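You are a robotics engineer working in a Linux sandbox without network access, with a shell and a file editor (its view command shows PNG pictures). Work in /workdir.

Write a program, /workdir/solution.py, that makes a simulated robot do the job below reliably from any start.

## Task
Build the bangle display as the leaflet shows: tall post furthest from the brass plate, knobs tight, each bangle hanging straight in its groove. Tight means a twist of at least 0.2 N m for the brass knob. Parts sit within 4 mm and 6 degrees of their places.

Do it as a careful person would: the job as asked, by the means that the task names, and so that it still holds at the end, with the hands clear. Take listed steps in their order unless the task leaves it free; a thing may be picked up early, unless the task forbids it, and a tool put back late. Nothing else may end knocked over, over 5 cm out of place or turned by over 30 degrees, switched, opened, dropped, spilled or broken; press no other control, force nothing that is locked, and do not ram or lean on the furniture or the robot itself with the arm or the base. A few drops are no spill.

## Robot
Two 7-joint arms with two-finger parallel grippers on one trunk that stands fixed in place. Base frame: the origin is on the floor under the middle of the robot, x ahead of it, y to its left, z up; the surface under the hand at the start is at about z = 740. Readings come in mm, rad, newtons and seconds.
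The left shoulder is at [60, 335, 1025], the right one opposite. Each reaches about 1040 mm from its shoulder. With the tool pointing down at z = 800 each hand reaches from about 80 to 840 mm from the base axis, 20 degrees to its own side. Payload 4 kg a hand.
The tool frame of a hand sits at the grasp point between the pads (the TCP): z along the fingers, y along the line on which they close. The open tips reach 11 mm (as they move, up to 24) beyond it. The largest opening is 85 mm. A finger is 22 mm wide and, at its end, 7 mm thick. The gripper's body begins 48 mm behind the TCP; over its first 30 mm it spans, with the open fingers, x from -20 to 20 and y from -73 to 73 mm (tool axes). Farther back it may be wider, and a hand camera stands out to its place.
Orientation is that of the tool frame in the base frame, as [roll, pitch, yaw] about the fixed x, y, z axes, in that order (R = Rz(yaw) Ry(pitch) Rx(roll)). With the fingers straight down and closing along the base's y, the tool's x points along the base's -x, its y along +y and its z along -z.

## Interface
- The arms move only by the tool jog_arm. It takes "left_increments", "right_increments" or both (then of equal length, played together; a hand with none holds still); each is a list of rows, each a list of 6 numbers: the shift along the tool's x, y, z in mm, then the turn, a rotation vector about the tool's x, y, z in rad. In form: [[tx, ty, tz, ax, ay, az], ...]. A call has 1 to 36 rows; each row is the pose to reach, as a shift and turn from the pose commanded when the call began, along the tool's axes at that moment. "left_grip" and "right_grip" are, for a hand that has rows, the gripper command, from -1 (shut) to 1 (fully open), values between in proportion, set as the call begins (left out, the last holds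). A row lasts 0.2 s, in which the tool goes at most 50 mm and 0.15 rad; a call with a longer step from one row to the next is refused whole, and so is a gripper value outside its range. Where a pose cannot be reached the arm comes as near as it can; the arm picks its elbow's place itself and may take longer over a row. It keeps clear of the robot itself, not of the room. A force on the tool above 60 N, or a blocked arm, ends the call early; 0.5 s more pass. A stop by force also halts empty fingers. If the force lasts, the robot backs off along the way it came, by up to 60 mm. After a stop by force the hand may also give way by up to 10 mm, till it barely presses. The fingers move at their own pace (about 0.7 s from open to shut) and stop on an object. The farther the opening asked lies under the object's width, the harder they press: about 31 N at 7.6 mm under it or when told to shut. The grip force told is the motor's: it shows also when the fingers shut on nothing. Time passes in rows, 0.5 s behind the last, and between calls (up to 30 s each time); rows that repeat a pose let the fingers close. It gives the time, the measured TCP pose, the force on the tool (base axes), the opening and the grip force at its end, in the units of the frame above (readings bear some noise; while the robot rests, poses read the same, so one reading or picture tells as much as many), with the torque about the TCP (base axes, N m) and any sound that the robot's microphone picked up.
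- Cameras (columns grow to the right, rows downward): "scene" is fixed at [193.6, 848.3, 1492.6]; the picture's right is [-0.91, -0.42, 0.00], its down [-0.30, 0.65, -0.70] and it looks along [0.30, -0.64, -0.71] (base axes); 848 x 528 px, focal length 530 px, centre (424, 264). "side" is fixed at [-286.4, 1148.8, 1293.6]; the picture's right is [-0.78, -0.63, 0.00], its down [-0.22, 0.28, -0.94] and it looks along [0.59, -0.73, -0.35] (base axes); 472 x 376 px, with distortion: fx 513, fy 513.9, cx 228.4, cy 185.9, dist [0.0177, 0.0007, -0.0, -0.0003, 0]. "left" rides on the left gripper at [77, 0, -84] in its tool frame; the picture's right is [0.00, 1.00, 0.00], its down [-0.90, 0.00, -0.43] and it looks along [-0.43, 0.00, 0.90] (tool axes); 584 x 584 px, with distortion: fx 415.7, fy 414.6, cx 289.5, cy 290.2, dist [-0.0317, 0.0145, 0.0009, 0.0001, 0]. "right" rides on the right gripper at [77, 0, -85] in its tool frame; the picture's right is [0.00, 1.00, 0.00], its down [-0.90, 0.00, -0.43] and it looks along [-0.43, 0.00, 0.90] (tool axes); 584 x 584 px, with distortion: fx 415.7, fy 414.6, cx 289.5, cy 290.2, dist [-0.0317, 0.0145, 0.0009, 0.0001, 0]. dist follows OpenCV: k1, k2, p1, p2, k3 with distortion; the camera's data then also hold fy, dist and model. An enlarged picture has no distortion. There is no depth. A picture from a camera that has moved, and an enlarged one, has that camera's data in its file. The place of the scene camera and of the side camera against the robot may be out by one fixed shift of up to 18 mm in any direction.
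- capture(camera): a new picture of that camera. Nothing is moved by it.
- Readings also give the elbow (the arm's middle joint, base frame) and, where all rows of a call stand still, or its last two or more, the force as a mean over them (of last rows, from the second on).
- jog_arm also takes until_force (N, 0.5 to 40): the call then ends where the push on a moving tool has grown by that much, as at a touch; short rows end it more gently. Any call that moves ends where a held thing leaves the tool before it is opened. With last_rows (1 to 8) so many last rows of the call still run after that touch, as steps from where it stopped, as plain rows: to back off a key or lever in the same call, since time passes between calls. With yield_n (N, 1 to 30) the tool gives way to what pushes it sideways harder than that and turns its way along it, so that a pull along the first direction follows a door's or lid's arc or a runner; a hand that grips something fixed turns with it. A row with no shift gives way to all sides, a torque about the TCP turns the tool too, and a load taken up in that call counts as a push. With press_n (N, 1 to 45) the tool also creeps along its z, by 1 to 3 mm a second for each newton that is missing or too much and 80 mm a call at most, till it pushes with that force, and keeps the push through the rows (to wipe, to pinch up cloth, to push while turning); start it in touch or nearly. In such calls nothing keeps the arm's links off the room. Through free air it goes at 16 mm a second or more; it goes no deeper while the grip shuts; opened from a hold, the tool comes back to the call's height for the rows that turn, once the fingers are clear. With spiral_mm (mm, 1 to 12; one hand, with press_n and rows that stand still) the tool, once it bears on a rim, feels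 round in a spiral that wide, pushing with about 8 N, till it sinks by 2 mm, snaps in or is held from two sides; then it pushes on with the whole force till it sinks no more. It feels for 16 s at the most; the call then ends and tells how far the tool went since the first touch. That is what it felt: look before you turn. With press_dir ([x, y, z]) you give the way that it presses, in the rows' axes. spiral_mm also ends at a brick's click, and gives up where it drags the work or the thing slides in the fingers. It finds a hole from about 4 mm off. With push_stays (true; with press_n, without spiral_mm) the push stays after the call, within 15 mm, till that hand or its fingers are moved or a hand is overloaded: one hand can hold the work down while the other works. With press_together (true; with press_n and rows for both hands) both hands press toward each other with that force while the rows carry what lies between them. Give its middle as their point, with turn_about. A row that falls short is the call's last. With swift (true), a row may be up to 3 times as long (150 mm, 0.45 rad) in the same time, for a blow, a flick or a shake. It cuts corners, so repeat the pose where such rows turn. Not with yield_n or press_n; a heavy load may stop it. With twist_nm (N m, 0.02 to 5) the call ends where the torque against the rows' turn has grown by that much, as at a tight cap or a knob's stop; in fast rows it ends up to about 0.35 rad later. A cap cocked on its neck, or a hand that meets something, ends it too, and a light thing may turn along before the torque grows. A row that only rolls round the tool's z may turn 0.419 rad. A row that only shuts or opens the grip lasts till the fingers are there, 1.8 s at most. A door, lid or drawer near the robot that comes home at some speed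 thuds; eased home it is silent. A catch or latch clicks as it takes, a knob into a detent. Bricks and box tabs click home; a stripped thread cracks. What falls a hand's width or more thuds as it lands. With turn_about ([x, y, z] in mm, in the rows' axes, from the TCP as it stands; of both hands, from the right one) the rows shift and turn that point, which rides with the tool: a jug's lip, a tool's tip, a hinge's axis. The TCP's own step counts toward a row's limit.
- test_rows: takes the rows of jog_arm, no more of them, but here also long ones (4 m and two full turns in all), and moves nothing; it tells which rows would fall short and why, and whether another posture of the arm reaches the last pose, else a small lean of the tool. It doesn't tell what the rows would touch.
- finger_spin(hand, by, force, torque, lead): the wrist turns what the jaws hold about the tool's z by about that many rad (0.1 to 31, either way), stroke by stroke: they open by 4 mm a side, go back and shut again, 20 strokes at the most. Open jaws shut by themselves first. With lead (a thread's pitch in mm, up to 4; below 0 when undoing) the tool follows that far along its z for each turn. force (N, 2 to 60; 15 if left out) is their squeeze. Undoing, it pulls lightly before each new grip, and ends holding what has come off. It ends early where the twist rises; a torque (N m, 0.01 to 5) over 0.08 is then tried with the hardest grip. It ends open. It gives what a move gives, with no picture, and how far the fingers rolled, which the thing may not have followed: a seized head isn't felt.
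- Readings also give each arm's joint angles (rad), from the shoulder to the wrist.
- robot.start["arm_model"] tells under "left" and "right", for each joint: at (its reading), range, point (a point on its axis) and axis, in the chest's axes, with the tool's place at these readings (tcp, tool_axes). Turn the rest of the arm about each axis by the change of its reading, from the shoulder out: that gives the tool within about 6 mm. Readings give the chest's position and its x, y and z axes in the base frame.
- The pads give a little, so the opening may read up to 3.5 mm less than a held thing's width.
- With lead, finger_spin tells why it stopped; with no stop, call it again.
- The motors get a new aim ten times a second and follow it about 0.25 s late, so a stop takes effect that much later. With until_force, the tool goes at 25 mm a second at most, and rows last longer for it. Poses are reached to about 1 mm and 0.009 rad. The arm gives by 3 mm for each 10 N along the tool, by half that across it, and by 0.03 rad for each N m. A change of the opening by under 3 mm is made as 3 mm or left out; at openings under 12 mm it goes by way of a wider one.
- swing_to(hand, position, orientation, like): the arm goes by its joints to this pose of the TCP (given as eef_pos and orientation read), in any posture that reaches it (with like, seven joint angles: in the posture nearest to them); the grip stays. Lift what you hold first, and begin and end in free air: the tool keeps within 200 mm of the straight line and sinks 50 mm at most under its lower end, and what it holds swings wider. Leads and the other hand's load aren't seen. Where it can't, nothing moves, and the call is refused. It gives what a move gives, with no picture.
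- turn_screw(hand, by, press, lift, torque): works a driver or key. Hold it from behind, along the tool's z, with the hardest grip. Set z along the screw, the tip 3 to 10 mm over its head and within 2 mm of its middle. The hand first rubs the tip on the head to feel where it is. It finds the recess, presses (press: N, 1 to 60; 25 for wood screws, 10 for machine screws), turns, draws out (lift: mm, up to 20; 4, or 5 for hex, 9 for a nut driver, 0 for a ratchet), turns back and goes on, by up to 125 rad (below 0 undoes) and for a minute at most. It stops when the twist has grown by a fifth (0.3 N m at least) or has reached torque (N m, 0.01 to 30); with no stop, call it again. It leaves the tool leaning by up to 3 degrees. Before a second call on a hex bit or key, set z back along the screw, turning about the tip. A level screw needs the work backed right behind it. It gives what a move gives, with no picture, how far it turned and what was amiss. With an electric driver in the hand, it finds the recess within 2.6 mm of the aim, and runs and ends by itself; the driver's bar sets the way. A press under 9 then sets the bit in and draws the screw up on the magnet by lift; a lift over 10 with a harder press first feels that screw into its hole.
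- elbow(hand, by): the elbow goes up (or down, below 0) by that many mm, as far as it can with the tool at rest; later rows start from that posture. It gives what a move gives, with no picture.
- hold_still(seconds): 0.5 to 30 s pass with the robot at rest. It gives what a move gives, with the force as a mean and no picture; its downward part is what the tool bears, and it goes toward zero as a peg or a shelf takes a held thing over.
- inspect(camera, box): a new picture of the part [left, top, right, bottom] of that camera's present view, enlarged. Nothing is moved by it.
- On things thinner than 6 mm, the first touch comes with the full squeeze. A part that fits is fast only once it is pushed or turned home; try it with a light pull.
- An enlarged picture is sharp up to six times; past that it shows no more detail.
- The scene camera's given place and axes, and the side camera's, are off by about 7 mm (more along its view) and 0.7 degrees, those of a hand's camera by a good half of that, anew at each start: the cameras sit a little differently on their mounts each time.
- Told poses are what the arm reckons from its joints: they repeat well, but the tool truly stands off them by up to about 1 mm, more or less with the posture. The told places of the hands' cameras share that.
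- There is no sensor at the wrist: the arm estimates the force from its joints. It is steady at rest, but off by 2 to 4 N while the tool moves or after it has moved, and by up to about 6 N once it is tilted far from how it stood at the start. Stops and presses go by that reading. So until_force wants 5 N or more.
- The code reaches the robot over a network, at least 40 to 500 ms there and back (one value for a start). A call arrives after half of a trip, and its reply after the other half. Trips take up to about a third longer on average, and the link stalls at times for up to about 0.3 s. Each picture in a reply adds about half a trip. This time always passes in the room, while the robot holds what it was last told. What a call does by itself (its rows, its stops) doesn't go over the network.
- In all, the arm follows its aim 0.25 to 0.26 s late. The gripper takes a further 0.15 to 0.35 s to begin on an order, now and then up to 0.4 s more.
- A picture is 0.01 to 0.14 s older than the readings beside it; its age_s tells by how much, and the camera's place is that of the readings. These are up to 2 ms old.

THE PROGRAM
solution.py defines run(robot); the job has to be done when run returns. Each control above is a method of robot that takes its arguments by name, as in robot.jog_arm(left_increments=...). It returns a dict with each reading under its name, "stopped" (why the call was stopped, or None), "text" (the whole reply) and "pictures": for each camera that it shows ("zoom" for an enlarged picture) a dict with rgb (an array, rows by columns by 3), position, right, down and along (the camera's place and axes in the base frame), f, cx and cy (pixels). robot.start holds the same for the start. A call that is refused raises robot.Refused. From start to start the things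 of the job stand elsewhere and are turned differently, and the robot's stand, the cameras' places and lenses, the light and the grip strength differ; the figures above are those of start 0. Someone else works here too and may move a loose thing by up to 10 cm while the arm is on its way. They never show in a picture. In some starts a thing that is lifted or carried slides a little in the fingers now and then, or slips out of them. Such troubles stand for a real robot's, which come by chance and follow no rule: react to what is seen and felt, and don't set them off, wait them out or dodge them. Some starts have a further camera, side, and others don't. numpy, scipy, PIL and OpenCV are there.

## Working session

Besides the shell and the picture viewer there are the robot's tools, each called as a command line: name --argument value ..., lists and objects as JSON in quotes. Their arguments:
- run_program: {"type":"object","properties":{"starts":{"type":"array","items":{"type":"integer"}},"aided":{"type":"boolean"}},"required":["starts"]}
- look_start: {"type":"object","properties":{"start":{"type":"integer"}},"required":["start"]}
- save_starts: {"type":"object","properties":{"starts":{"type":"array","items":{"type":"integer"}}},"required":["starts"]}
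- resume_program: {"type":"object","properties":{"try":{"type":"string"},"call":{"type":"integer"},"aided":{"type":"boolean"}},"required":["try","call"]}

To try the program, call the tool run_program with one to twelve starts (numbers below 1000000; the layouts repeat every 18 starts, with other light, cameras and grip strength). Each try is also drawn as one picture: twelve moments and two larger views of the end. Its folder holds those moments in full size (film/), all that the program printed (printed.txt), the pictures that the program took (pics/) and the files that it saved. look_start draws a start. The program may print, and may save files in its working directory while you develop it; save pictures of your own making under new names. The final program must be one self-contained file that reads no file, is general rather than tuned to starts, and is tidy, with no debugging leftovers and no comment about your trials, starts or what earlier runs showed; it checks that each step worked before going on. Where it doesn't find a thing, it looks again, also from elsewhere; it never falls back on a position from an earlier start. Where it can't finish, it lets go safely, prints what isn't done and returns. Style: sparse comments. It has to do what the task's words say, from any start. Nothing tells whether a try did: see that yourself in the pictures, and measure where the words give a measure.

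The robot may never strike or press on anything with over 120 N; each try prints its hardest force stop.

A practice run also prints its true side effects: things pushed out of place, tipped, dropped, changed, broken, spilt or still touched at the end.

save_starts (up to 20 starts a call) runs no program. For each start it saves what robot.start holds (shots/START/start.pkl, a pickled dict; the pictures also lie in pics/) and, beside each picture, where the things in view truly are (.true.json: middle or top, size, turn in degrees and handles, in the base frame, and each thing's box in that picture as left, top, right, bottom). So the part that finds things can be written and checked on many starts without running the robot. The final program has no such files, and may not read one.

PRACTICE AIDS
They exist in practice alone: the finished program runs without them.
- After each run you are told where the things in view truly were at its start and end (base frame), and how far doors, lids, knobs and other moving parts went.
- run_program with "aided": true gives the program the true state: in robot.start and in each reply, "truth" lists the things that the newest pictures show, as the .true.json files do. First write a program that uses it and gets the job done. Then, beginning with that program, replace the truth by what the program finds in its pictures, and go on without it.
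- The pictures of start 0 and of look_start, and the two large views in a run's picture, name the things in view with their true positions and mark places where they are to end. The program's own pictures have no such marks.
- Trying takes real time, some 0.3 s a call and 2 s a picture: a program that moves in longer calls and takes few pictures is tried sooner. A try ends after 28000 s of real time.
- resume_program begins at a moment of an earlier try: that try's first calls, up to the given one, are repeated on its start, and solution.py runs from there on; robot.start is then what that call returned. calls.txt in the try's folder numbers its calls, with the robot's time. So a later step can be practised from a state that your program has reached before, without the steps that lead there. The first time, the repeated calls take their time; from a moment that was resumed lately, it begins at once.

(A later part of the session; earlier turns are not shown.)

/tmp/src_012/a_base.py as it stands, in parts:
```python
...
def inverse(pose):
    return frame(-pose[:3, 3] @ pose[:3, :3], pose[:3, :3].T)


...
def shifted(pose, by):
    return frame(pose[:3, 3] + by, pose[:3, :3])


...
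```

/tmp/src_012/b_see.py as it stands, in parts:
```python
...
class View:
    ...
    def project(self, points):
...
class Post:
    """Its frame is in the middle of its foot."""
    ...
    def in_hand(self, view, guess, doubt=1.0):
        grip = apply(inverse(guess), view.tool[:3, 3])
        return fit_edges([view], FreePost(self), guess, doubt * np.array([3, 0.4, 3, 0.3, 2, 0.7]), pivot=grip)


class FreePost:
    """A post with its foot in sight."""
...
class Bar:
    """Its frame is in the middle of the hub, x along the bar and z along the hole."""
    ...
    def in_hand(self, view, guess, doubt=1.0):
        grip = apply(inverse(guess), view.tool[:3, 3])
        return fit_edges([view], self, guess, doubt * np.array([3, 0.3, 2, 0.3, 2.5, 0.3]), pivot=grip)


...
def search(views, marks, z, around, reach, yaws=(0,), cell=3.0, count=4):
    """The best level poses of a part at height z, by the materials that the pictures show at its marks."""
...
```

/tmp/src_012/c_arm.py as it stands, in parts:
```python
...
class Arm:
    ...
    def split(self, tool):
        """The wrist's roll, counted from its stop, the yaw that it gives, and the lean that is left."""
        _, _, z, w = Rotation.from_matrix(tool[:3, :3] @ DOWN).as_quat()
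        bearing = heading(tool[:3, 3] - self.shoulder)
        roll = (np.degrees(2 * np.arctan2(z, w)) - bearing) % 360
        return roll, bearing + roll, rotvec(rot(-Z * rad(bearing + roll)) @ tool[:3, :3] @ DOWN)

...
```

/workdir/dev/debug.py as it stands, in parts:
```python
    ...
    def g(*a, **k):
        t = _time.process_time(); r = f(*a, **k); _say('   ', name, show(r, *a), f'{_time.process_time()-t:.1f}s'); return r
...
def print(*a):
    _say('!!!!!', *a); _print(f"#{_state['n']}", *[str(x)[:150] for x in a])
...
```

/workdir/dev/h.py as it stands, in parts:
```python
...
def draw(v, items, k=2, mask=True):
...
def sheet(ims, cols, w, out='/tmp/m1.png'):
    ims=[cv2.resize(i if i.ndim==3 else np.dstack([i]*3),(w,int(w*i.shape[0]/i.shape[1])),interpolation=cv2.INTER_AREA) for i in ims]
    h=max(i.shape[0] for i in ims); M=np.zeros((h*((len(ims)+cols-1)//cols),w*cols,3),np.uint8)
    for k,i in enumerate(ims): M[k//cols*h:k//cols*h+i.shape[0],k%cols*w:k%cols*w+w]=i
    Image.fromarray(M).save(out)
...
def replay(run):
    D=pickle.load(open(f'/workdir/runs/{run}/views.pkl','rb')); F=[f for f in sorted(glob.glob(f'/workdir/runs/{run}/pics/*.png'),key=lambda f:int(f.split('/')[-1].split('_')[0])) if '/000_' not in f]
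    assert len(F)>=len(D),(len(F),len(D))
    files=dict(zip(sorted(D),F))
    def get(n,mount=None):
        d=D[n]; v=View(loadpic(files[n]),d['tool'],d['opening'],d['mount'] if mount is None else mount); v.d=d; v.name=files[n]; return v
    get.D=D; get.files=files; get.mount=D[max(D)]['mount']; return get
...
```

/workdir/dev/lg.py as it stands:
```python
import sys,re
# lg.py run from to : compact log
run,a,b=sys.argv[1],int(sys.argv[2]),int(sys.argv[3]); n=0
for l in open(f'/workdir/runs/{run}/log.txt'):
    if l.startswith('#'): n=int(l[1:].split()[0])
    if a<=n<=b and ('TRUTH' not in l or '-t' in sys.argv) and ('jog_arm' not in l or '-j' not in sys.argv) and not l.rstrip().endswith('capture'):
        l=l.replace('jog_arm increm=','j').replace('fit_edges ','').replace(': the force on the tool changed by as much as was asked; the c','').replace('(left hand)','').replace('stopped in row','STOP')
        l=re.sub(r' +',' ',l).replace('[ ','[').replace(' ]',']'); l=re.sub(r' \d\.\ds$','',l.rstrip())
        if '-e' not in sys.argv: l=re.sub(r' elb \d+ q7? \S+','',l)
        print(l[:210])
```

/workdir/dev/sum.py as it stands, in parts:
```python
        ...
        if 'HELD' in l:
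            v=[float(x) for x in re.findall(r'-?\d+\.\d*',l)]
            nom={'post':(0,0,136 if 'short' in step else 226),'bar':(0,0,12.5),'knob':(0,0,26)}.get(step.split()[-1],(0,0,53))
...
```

```bash
cd /workdir/dev && cat > /tmp/k.py <<'EOF'
from h import *
import re
ims=[]
for s in (36,37,39,43,46,18):
    run=f'014_start{s}'; g=replay(run); L=open(f'/workdir/runs/{run}/log.txt').read().split('\n')
    for i,l in enumerate(L):
        if l.startswith('DROPPED knob'):
            at=[x for x in L[i:] if x.startswith('AT')][0]; j=L.index(at,i)
            p=np.array([float(x) for x in re.findall(r'-?\d+\.\d*',at)][:3])
            ns=[int(x[1:].split()[0]) for x in L[j:] if x.startswith('#') and 'capture' in x][:2]
            print(s,ns,l[8:],at)
            for n in ns:
                v=g(n); u=v.project(p+10*Z).astype(int); im=v.rgb.astype(np.uint8)[max(u[1]-70,0):u[1]+70,max(u[0]-70,0):u[0]+70].copy()
                cv2.putText(im,f'{s}#{n}',(2,12),0,.4,(255,0,255),1); ims.append(im)
sheet(ims,6,220)
EOF
PYTHONPATH=. python3 /tmp/k.py; python3 lg.py 014_start46 40 75 | cut -c1-170
```

```text
#40 66.8 j1 grip=-1.0 -> [583.7 416.7 974.2] yaw 95 lean 0 off [-0.1 -0.3 -0.9] F [-0.5 0. 0.4] o 13.9
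#41 68.5 j5 -> [582.8 417. 1018.9] yaw 95 lean 0 off [-1. 0. -1.2] F [-0.2 0.4 -1.5] o 13.9
#42 71.7 j12 -> [603.8 186. 1016.6] yaw 71 lean 0 off [0.2 -0.5 7.3] F [0.2 -0.1 12.] o 13.9
#43 72.9 j2 -> [604.6 185.2 1016.1] yaw 71 lean 1 off [1. -1.3 6.8] F [-0.5 -0.4 20.8] o 13.9
 FreePost q 0.63 (601.9 181.8 784.3) yaw 71.5 tilt 1.6 d [-4.8 3.5 -6.6] [0.9 1.6 0.2]
 HELD [4.6 3.5 231.7] [0.9 1.6 0.2]
 Plinth q 0.90 (549.5 176.0 770.4) yaw -108.8 tilt 0.0 d [0.6 0.2 0.2] [-0. -0. 0.]
#45 72.9 inspect box=[244, 140, 345, 241]
 FreePost q 0.45 (602.2 184.4 784.5) yaw 71.5 tilt 0.7 d [2.6 0.6 0.3] [0.2 -1.1 0.]
 FreePost q 0.47 (602.1 184.5 784.4) yaw 71.8 tilt 0.7 d [2.7 0.6 0.2] [0.2 -1.1 0.3]
 HELD [1.9 4.1 231.6] [1. 0.5 0.5]
 Socket q 0.95 (594.4 161.3 770.4) yaw -108.8 tilt 0.0 d [-0.6 -0.7 -0.] [0. 0. 0.]
#46 75.1 j3 -> [593.7 159.6 1011.7] yaw 71 lean 2 off [-0.7 -1.5 6.6] F [-2.3 -1.9 29.5] o 13.9
#47 76.2 j2 -> [594.6 161.6 1004.7] yaw 71 lean 1 off [0.2 0.5 -0.4] F [-1.4 -1.9 29.8] o 13.9
#48 77.3 j2 -> [595.4 161.5 1004.5] yaw 71 lean 1 off [-0.2 0.9 -1.] F [-1.5 -1.5 28.5] o 13.9
#49 78.5 j2 -> [596.3 160.1 1003.9] yaw 71 lean 1 off [0.1 0.4 -2.3] F [-2. -1.4 27.8] o 13.9
#50 79.6 j2 -> [596.4 161. 1003.8] yaw 71 lean 1 off [0.2 0.4 -3.6] F [-1.6 -1.8 26.1] o 13.9
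#51 80.7 j2 -> [596.7 161. 1003.8] yaw 71 lean 1 off [0.2 0. -4.9] F [-1.4 -1.4 24.6] o 13.9
#52 82.0 j6 until_=6 -> [596. 160.8 1002.8] yaw 71 lean 1 off [0. 0. 0.] F [0.2 -0.3 -0.4] o 13.9 STOP 3
#53 99.5 j4 press_=10 spiral=4 -> [595.3 160.5 998.2] yaw 72 lean 1 off [-0.7 -0.3 -4.6] F [-0.1 -1.2 8.5] o 13.9 {'the left tool went since the first touch': [-0.6, 0.1,
#54 100.9 j5 until_=6 -> [594.8 160.9 998.1] yaw 71 lean 1 off [0. 0. 0.] F [-0.1 -0.3 2.2] o 13.9 STOP 3
#55 118.2 j4 press_=10 spiral=6 -> [589.9 163.3 997.1] yaw 72 lean 2 off [-4.9 2.4 -1.] F [0. -3.1 7.8] o 13.9 {'the left tool went since the first touch': [-5.2, 1.7, -0
#56 119.5 j4 until_=6 -> [589.6 164.8 997.2] yaw 72 lean 1 off [0. 0. 0.] F [-0.6 -0.6 1.2] o 13.9 STOP 3
#57 120.8 j3 -> [593.6 161.4 1014.7] yaw 71 lean 1 off [-0.8 0.3 -0.4] F [-0.5 -0.6 -1.] o 13.9
#58 121.9 j2 -> [594.4 161.8 1015.2] yaw 71 lean 1 off [0. 0.7 0.1] F [0.1 -0.4 -1.] o 13.9
!!!!! post: the post does not go home
#59 123.1 j2 -> [604.3 186.1 1016.4] yaw 71 lean 1 off [0.5 0.3 0.] F [-0.1 -1.5 -0.2] o 13.9
 FreePost q 0.78 (620.0 215.6 790.8) yaw 71.0 tilt 8.8 d [32.5 -4.8 6.1] [-1.2 -8.7 -0.4]
 HELD [-30.7 -0.5 225.9] [-0.2 -8.2 -0.]
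 Plinth q 1.00 (549.6 176.4 770.6) yaw -108.8 tilt 0.0 d [-0.4 -0. 0.1] [-0. -0. 0.]
#61 123.1 inspect box=[219, 137, 367, 285]
 FreePost q 1.00 (619.4 215.3 792.7) yaw 71.0 tilt 8.9 d [-0.2 0.4 1.9] [0.1 -0.1 0.]
 HELD [-30.3 -0. 224.1] [-0.1 -8.3 0.]
 Socket q 0.69 (594.6 161.5 770.6) yaw -108.8 tilt 0.0 d [-0.4 -0.5 0.] [0. -0. 0.]
#62 125.2 j3 -> [595.8 163.2 1000.1] yaw 71 lean 8 off [0. -0.3 0.4] F [1.1 0.2 0.6] o 13.9
#63 126.4 j2 -> [593.6 163.5 999.8] yaw 71 lean 8 off [0.3 0.2 0.5] F [0.7 -0.1 -0.4] o 13.9
#64 127.5 j2 -> [592.9 163.1 999.4] yaw 71 lean 8 off [0.1 0.2 0.2] F [0.9 0. -0.2] o 13.9
#65 129.8 j6 until_=6 -> [593.8 163.1 976.1] yaw 71 lean 8 off [0. 0. 0.] F [0. 0.9 -0.1] o 13.9 STOP 6
#66 131.4 j4 press_=8 -> [593.4 162.6 976.] yaw 71 lean 8 off [-0.4 -0.5 -0.1] F [-0.2 1.2 8.3] o 13.9
#67 133.3 j1 grip=-0.15 -> [593.8 162.9 976.] yaw 71 lean 8 off [0.4 0.3 0.] F [-0.5 0. -0.8] o 36.0
#68 135.1 j5 -> [595.3 171.6 1035.7] yaw 71 lean 8 off [-0.6 0.2 -5.7] F [-1.5 0.1 -0.7] o 36.0
#69 136.2 j2 -> [596.3 171.3 1041.6] yaw 71 lean 8 off [0.4 -0.1 0.2] F [-0.7 0.2 -0.1] o 36.0
 Post q 0.89 (594.6 161.6 749.1) yaw -108.6 tilt 0.2 d [-0.1 -0.1 -0.5] [-0.1 0.2 0.1]
#71 140.9 j18 grip=-0.11 -> [533.8 410.6 856.1] yaw 180 lean 0 off [-0.3 -0.2 0.1] F [0.6 -0.6 -0.8] o 38.9
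 Knob q 0.88 (530.1 413.1 769.9) yaw 0.0 tilt 0.0 d [-4. 2.2 -0.] [0. 0. -0.]
#73 142.5 j2 -> [529.8 412.7 821.3] yaw 180 lean 0 off [-0.3 -0.4 -0.6] F [0.3 -1.4 0.1] o 38.9
#74 144.4 j6 until_=7 -> [529.8 413. 796.2] yaw 180 lean 0 off [-0.3 -0.1 0.3] F [-0.9 -0.5 -0.3] o 38.9
#75 146.0 j1 grip=-1.0 -> [529.7 413. 796.3] yaw 180 lean 0 off [-0.4 -0.1 0.4] F [-0.9 -0.9 -0.1] o 25.5Traceback (most recent call last):
  File "/tmp/k.py", line 1, in <module>
    from h import *
  File "/workdir/dev/h.py", line 1, in <module>
    import glob, json, numpy as np, cv2, time
ModuleNotFoundError: No module named 'cv2'
```

View /tmp/m1.png

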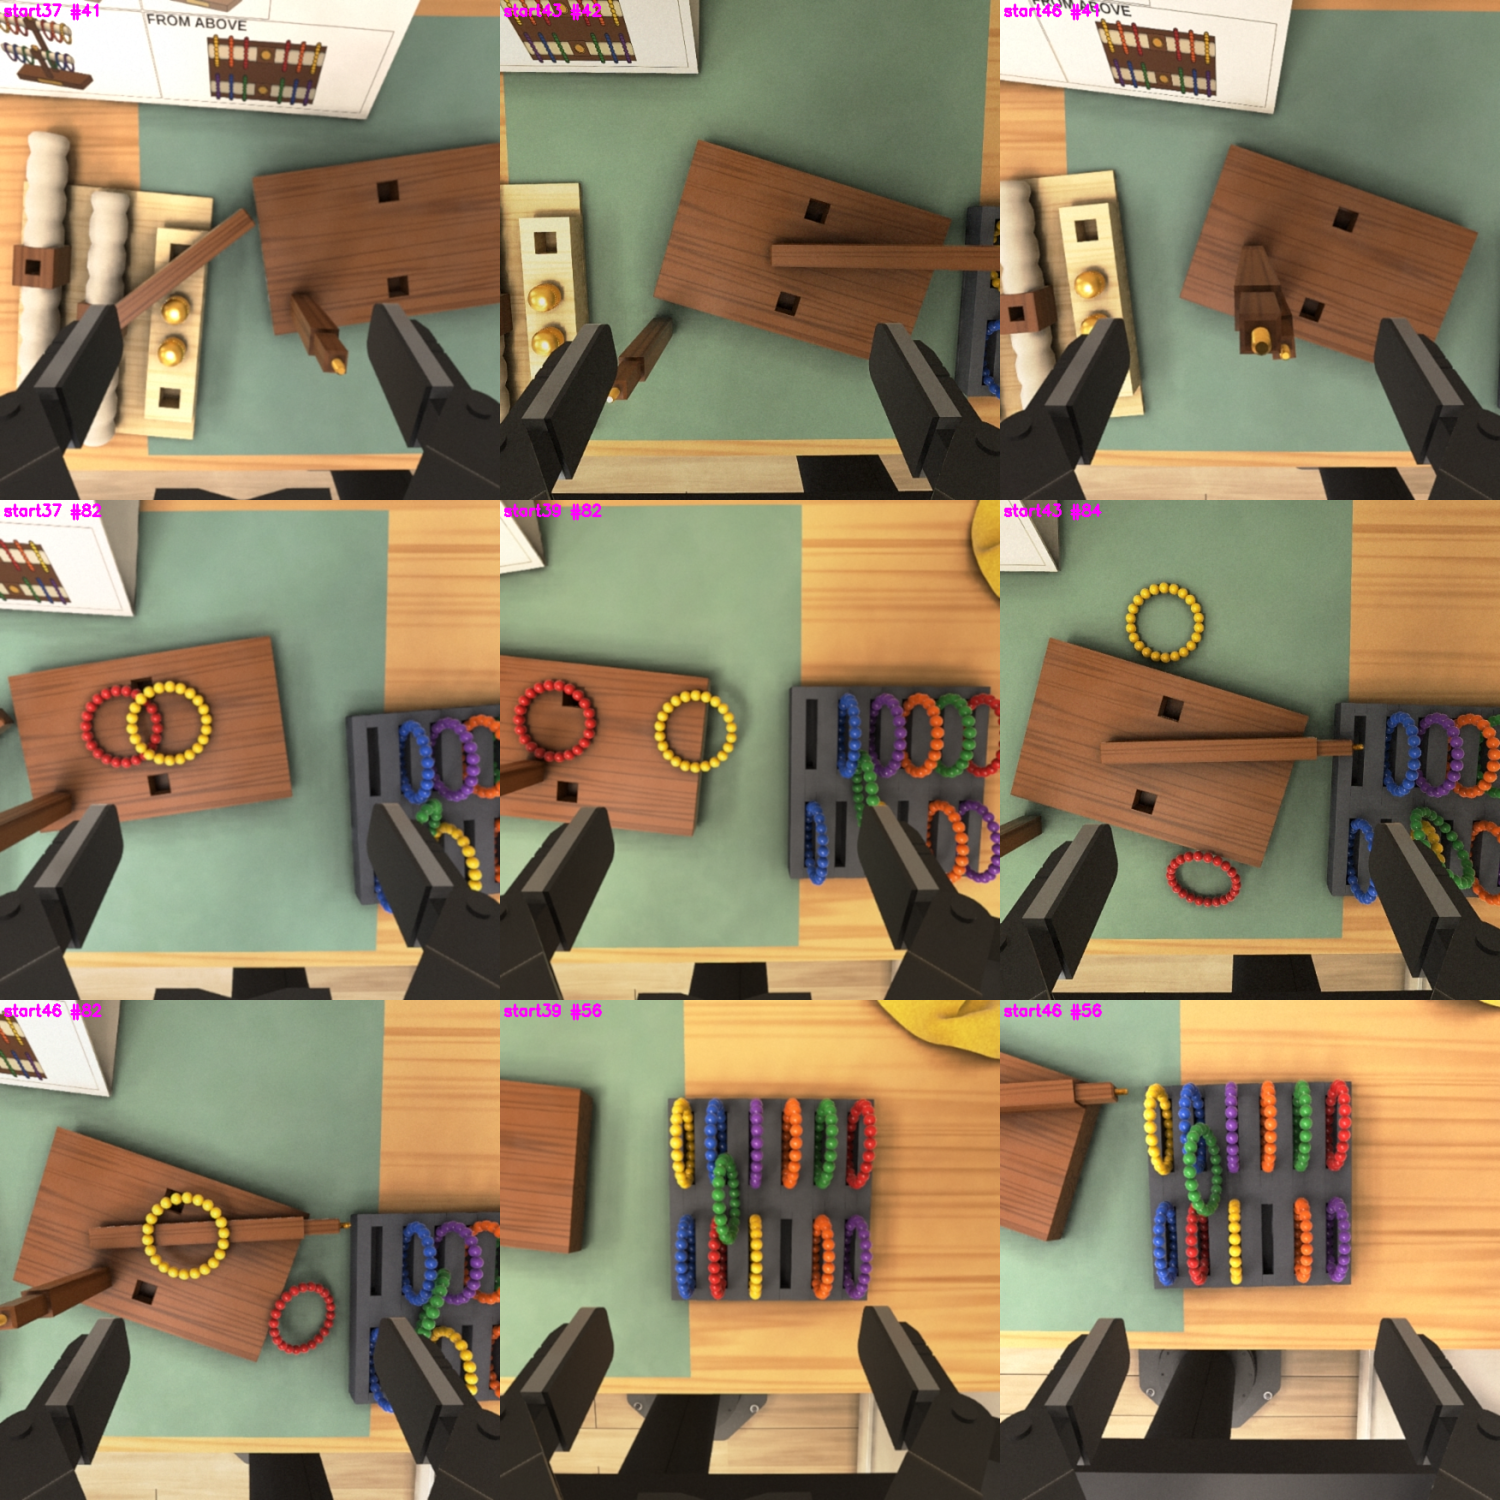

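```bash
cd /workdir/dev && cp /tmp/k.py t15.py && python3 t15.py
```

```text
36 [65, 68] knob [408.7 395.4 851.5] AT [448.7 409.4 743. ] 0.9187268614768982
36 [83, 85] knob [449.6 353.2 884. ] AT [447.6 389.2 770. ] 0.8567339777946472
37 [72, 74] knob [485.2 328.7 851.2] AT [509.2 362.7 743. ] 0.7979418039321899
37 [90, 92] knob [516.3 343.2 906.3] AT [512.3 353.2 756. ] 0.8516149520874023
39 [68, 70] knob [487.8 335.  850.9] AT [521.8 363.  743. ] 0.8427491784095764
39 [85, 87] knob [535.3 299.4 882.5] AT [527.3 341.4 770. ] 0.8342479467391968
43 [64, 66] knob [457.1 356.8 849.9] AT [453.1 388.8 770. ] 0.8296557664871216
43 [82, 84] knob [422.8 349.1 878.8] AT [450.8 391.1 756. ] 0.8833784461021423
46 [84, 86] knob [531.9 394.4 850.6] AT [529.9 406.4 770. ] 0.8115136623382568
46 [101, 103] knob [504.  346.1 912.8] AT [532.  406.1 756. ] 0.7709698677062988
18 [63, 65] knob [408.9 387.  850.8] AT [404.9 395.  770. ] 0.8167965412139893
18 [82, 84] knob [449.1 365.9 891.1] AT [449.1 385.9 770. ] 0.8031429052352905
```

View /tmp/m1.png

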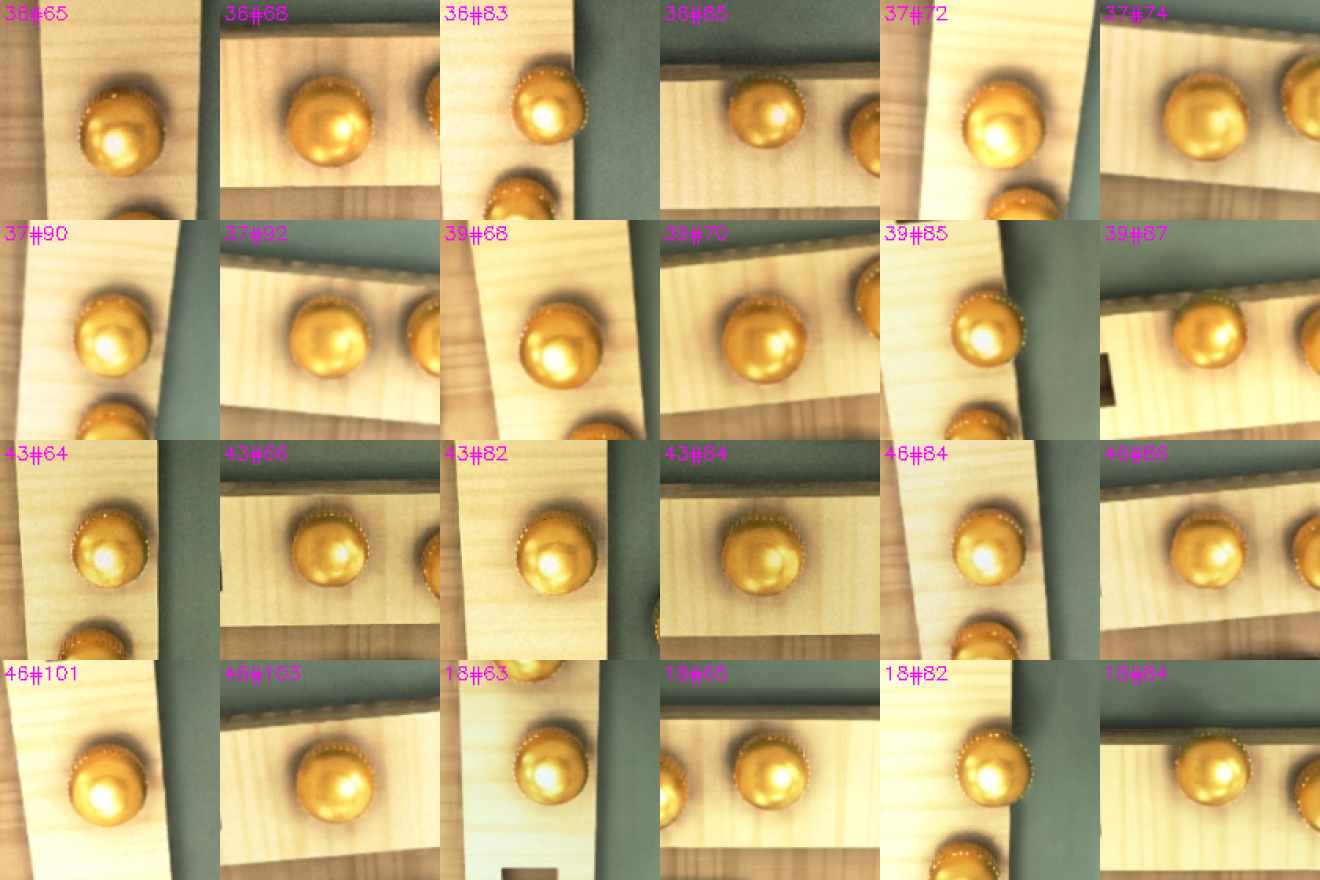

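```bash
cd /workdir
cat > dev/t16.py <<'EOF'
import glob,re,numpy as np,collections
Q=collections.defaultdict(list); F=[]
for f in glob.glob('/workdir/runs/01[1234]_start*/log.txt'):
    L=open(f).read().split('\n'); step=''
    for i,l in enumerate(L):
        if l.startswith('====='): step=l.split()[-1] if 'bangle' not in l else 'ring'
        if 'HELD' in l:
            m=re.search(r'(\w+) q (\S+)',L[i-1]); k=step+('-zoom' if any('inspect' in x for x in L[i-3:i]) else '')
            if step=='ring': 
                Q['ring-col'].append(float(re.search(r' q (\S+)',L[i-2])[1]))
            Q[k].append(float(m[2]))
        if 'jog_arm' in l and 'until' not in l and 'press' not in l and 'grip=-1' not in l:
            m=re.search(r' F (\[.*?\])',l); v=np.array([float(x) for x in re.findall(r'-?\d+\.\d*',m[1])]); F.append((np.linalg.norm(v),f.split('/')[-2],l.split()[0],step,v))
for k,v in Q.items(): print(k,len(v),np.percentile(v,[0,5,10,25,50]).round(2))
F.sort(key=lambda x:-x[0]); print(len(F),np.percentile([x[0] for x in F],[50,90,99]).round(1))
for x in [x for x in F if x[1] not in('012_start23','014_start46')][:25]: print(x[1:])
EOF
python3 dev/t16.py
```

```text
post 55 [0.47 0.58 0.64 0.7  0.74]
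post-zoom 53 [0.4  0.97 1.   1.   1.  ]
bar 36 [0.69 0.75 0.76 0.79 0.81]
knob 36 [0.66 0.71 0.74 0.86 0.92]
ring-col 193 [0.58 0.66 0.69 0.74 0.78]
ring 193 [0.28 0.59 0.68 0.79 0.94]
5144 [1.8 3.2 4.7]
('011_start6', '#178', 'knob', array([-3.8, -0.7,  4.6]))
('012_start25', '#165', 'knob', array([-2.9,  2. ,  4.6]))
('012_start25', '#232', 'knob', array([-3.3,  1.1,  4.5]))
('012_start25', '#228', 'knob', array([-3.2,  0.6,  4.5]))
('012_start29', '#389', 'ring', array([ 2.6,  4.8, -0.2]))
('012_start21', '#93', 'bar', array([ 1.2,  0.3, -5.3]))
('012_start32', '#174', 'knob', array([ 0.8, -5.2,  1.2]))
('012_start32', '#377', 'ring', array([ 1.4, -5. , -1.4]))
('012_start19', '#371', 'ring', array([ 1.2,  1.1, -5.1]))
('012_start20', '#116', 'knob', array([0.1, 1.8, 5. ]))
('012_start29', '#312', 'ring', array([ 1.8,  4.9, -0.1]))
('012_start21', '#21', 'post', array([-0.2, -2.4, -4.6]))
('012_start32', '#209', 'bar', array([ 0.6, -4.9,  1.5]))
('012_start25', '#151', 'knob', array([-4.1,  2. ,  2.4]))
('012_start25', '#175', 'knob', array([-1.1,  2.6,  4.3]))
('012_start18', '#125', 'knob', array([ 0.6, -0.3,  5.1]))
('012_start32', '#125', 'knob', array([ 2.6, -2.7,  3.5]))
('012_start25', '#340', 'ring', array([ 0.1,  5.1, -0.3]))
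('012_start29', '#62', 'bar', array([-1.7,  0.5, -4.7]))
('011_start6', '#271', 'ring', array([ 0.7, -4.7, -1.6]))
('012_start32', '#139', 'knob', array([ 3.5, -3.5, -0.7]))
('011_start2', '#131', 'knob', array([-1.6, -2.5,  4. ]))
('012_start32', '#138', 'knob', array([ 1.7, -3.4,  3.2]))
('012_start32', '#124', 'knob', array([ 2.4, -4.3,  0.6]))
('012_start29', '#395', 'ring', array([ 1.2,  4.6, -1.4]))
```

```bash
cd /workdir/dev && cat > t17.py <<'EOF'
from h import *
ims=[]
for run,n,L in (('014_start46',44,200),('012_start23',24,110),('012_start18',45,200),('012_start29',65,0)):
    g=replay(run); v=g(n); part=Post(L) if L else Bar(); res=[]
    for s in (0,6,12,18,24):
        f=part.in_hand(v,shifted(v.tool@v.d['held'],-s*Z),1.0); res.append(f); print(run,s,round(f.quality,2),(inverse(v.tool)@f.pose)[:3,3])
    f=max(res,key=lambda f:f.quality); ims.append(draw(v,[(FreePost(part) if L else part,f.pose)],2)[200:1168,284:884] if L else draw(v,[(part,f.pose)],2)[200:1168,284:884])
sheet(ims,4,380)
EOF
python3 t17.py
```

```text
014_start46 0 0.54 [  5.2    3.25 228.85]
014_start46 6 0.59 [  4.21   3.45 233.71]
014_start46 12 0.73 [  3.57   3.59 236.82]
014_start46 18 0.68 [  2.07   3.87 244.19]
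014_start46 24 0.73 [  1.65   3.93 246.34]
012_start23 0 0.7 [  1.57   0.1  148.39]
012_start23 6 0.7 [  1.42   0.11 149.  ]
012_start23 12 0.7 [  1.33   0.12 149.4 ]
012_start23 18 0.62 [  1.07   0.12 150.42]
012_start23 24 0.61 [  0.93   0.12 151.03]
012_start18 0 0.82 [ -2.66  -0.05 225.53]
012_start18 6 0.74 [ -2.81  -0.01 226.28]
012_start18 12 0.74 [ -4.18   0.19 232.44]
012_start18 18 0.55 [ -6.09   0.64 240.87]
012_start18 24 0.65 [ -6.92   0.79 244.57]
012_start29 0 0.79 [-0.79  0.34 21.76]
012_start29 6 0.78 [-0.8   0.33 21.8 ]
012_start29 12 0.3 [-0.85 -0.45 26.27]
012_start29 18 0.27 [ 0.54 -0.11 35.97]
012_start29 24 0.22 [-4.16 -0.57 41.98]
```

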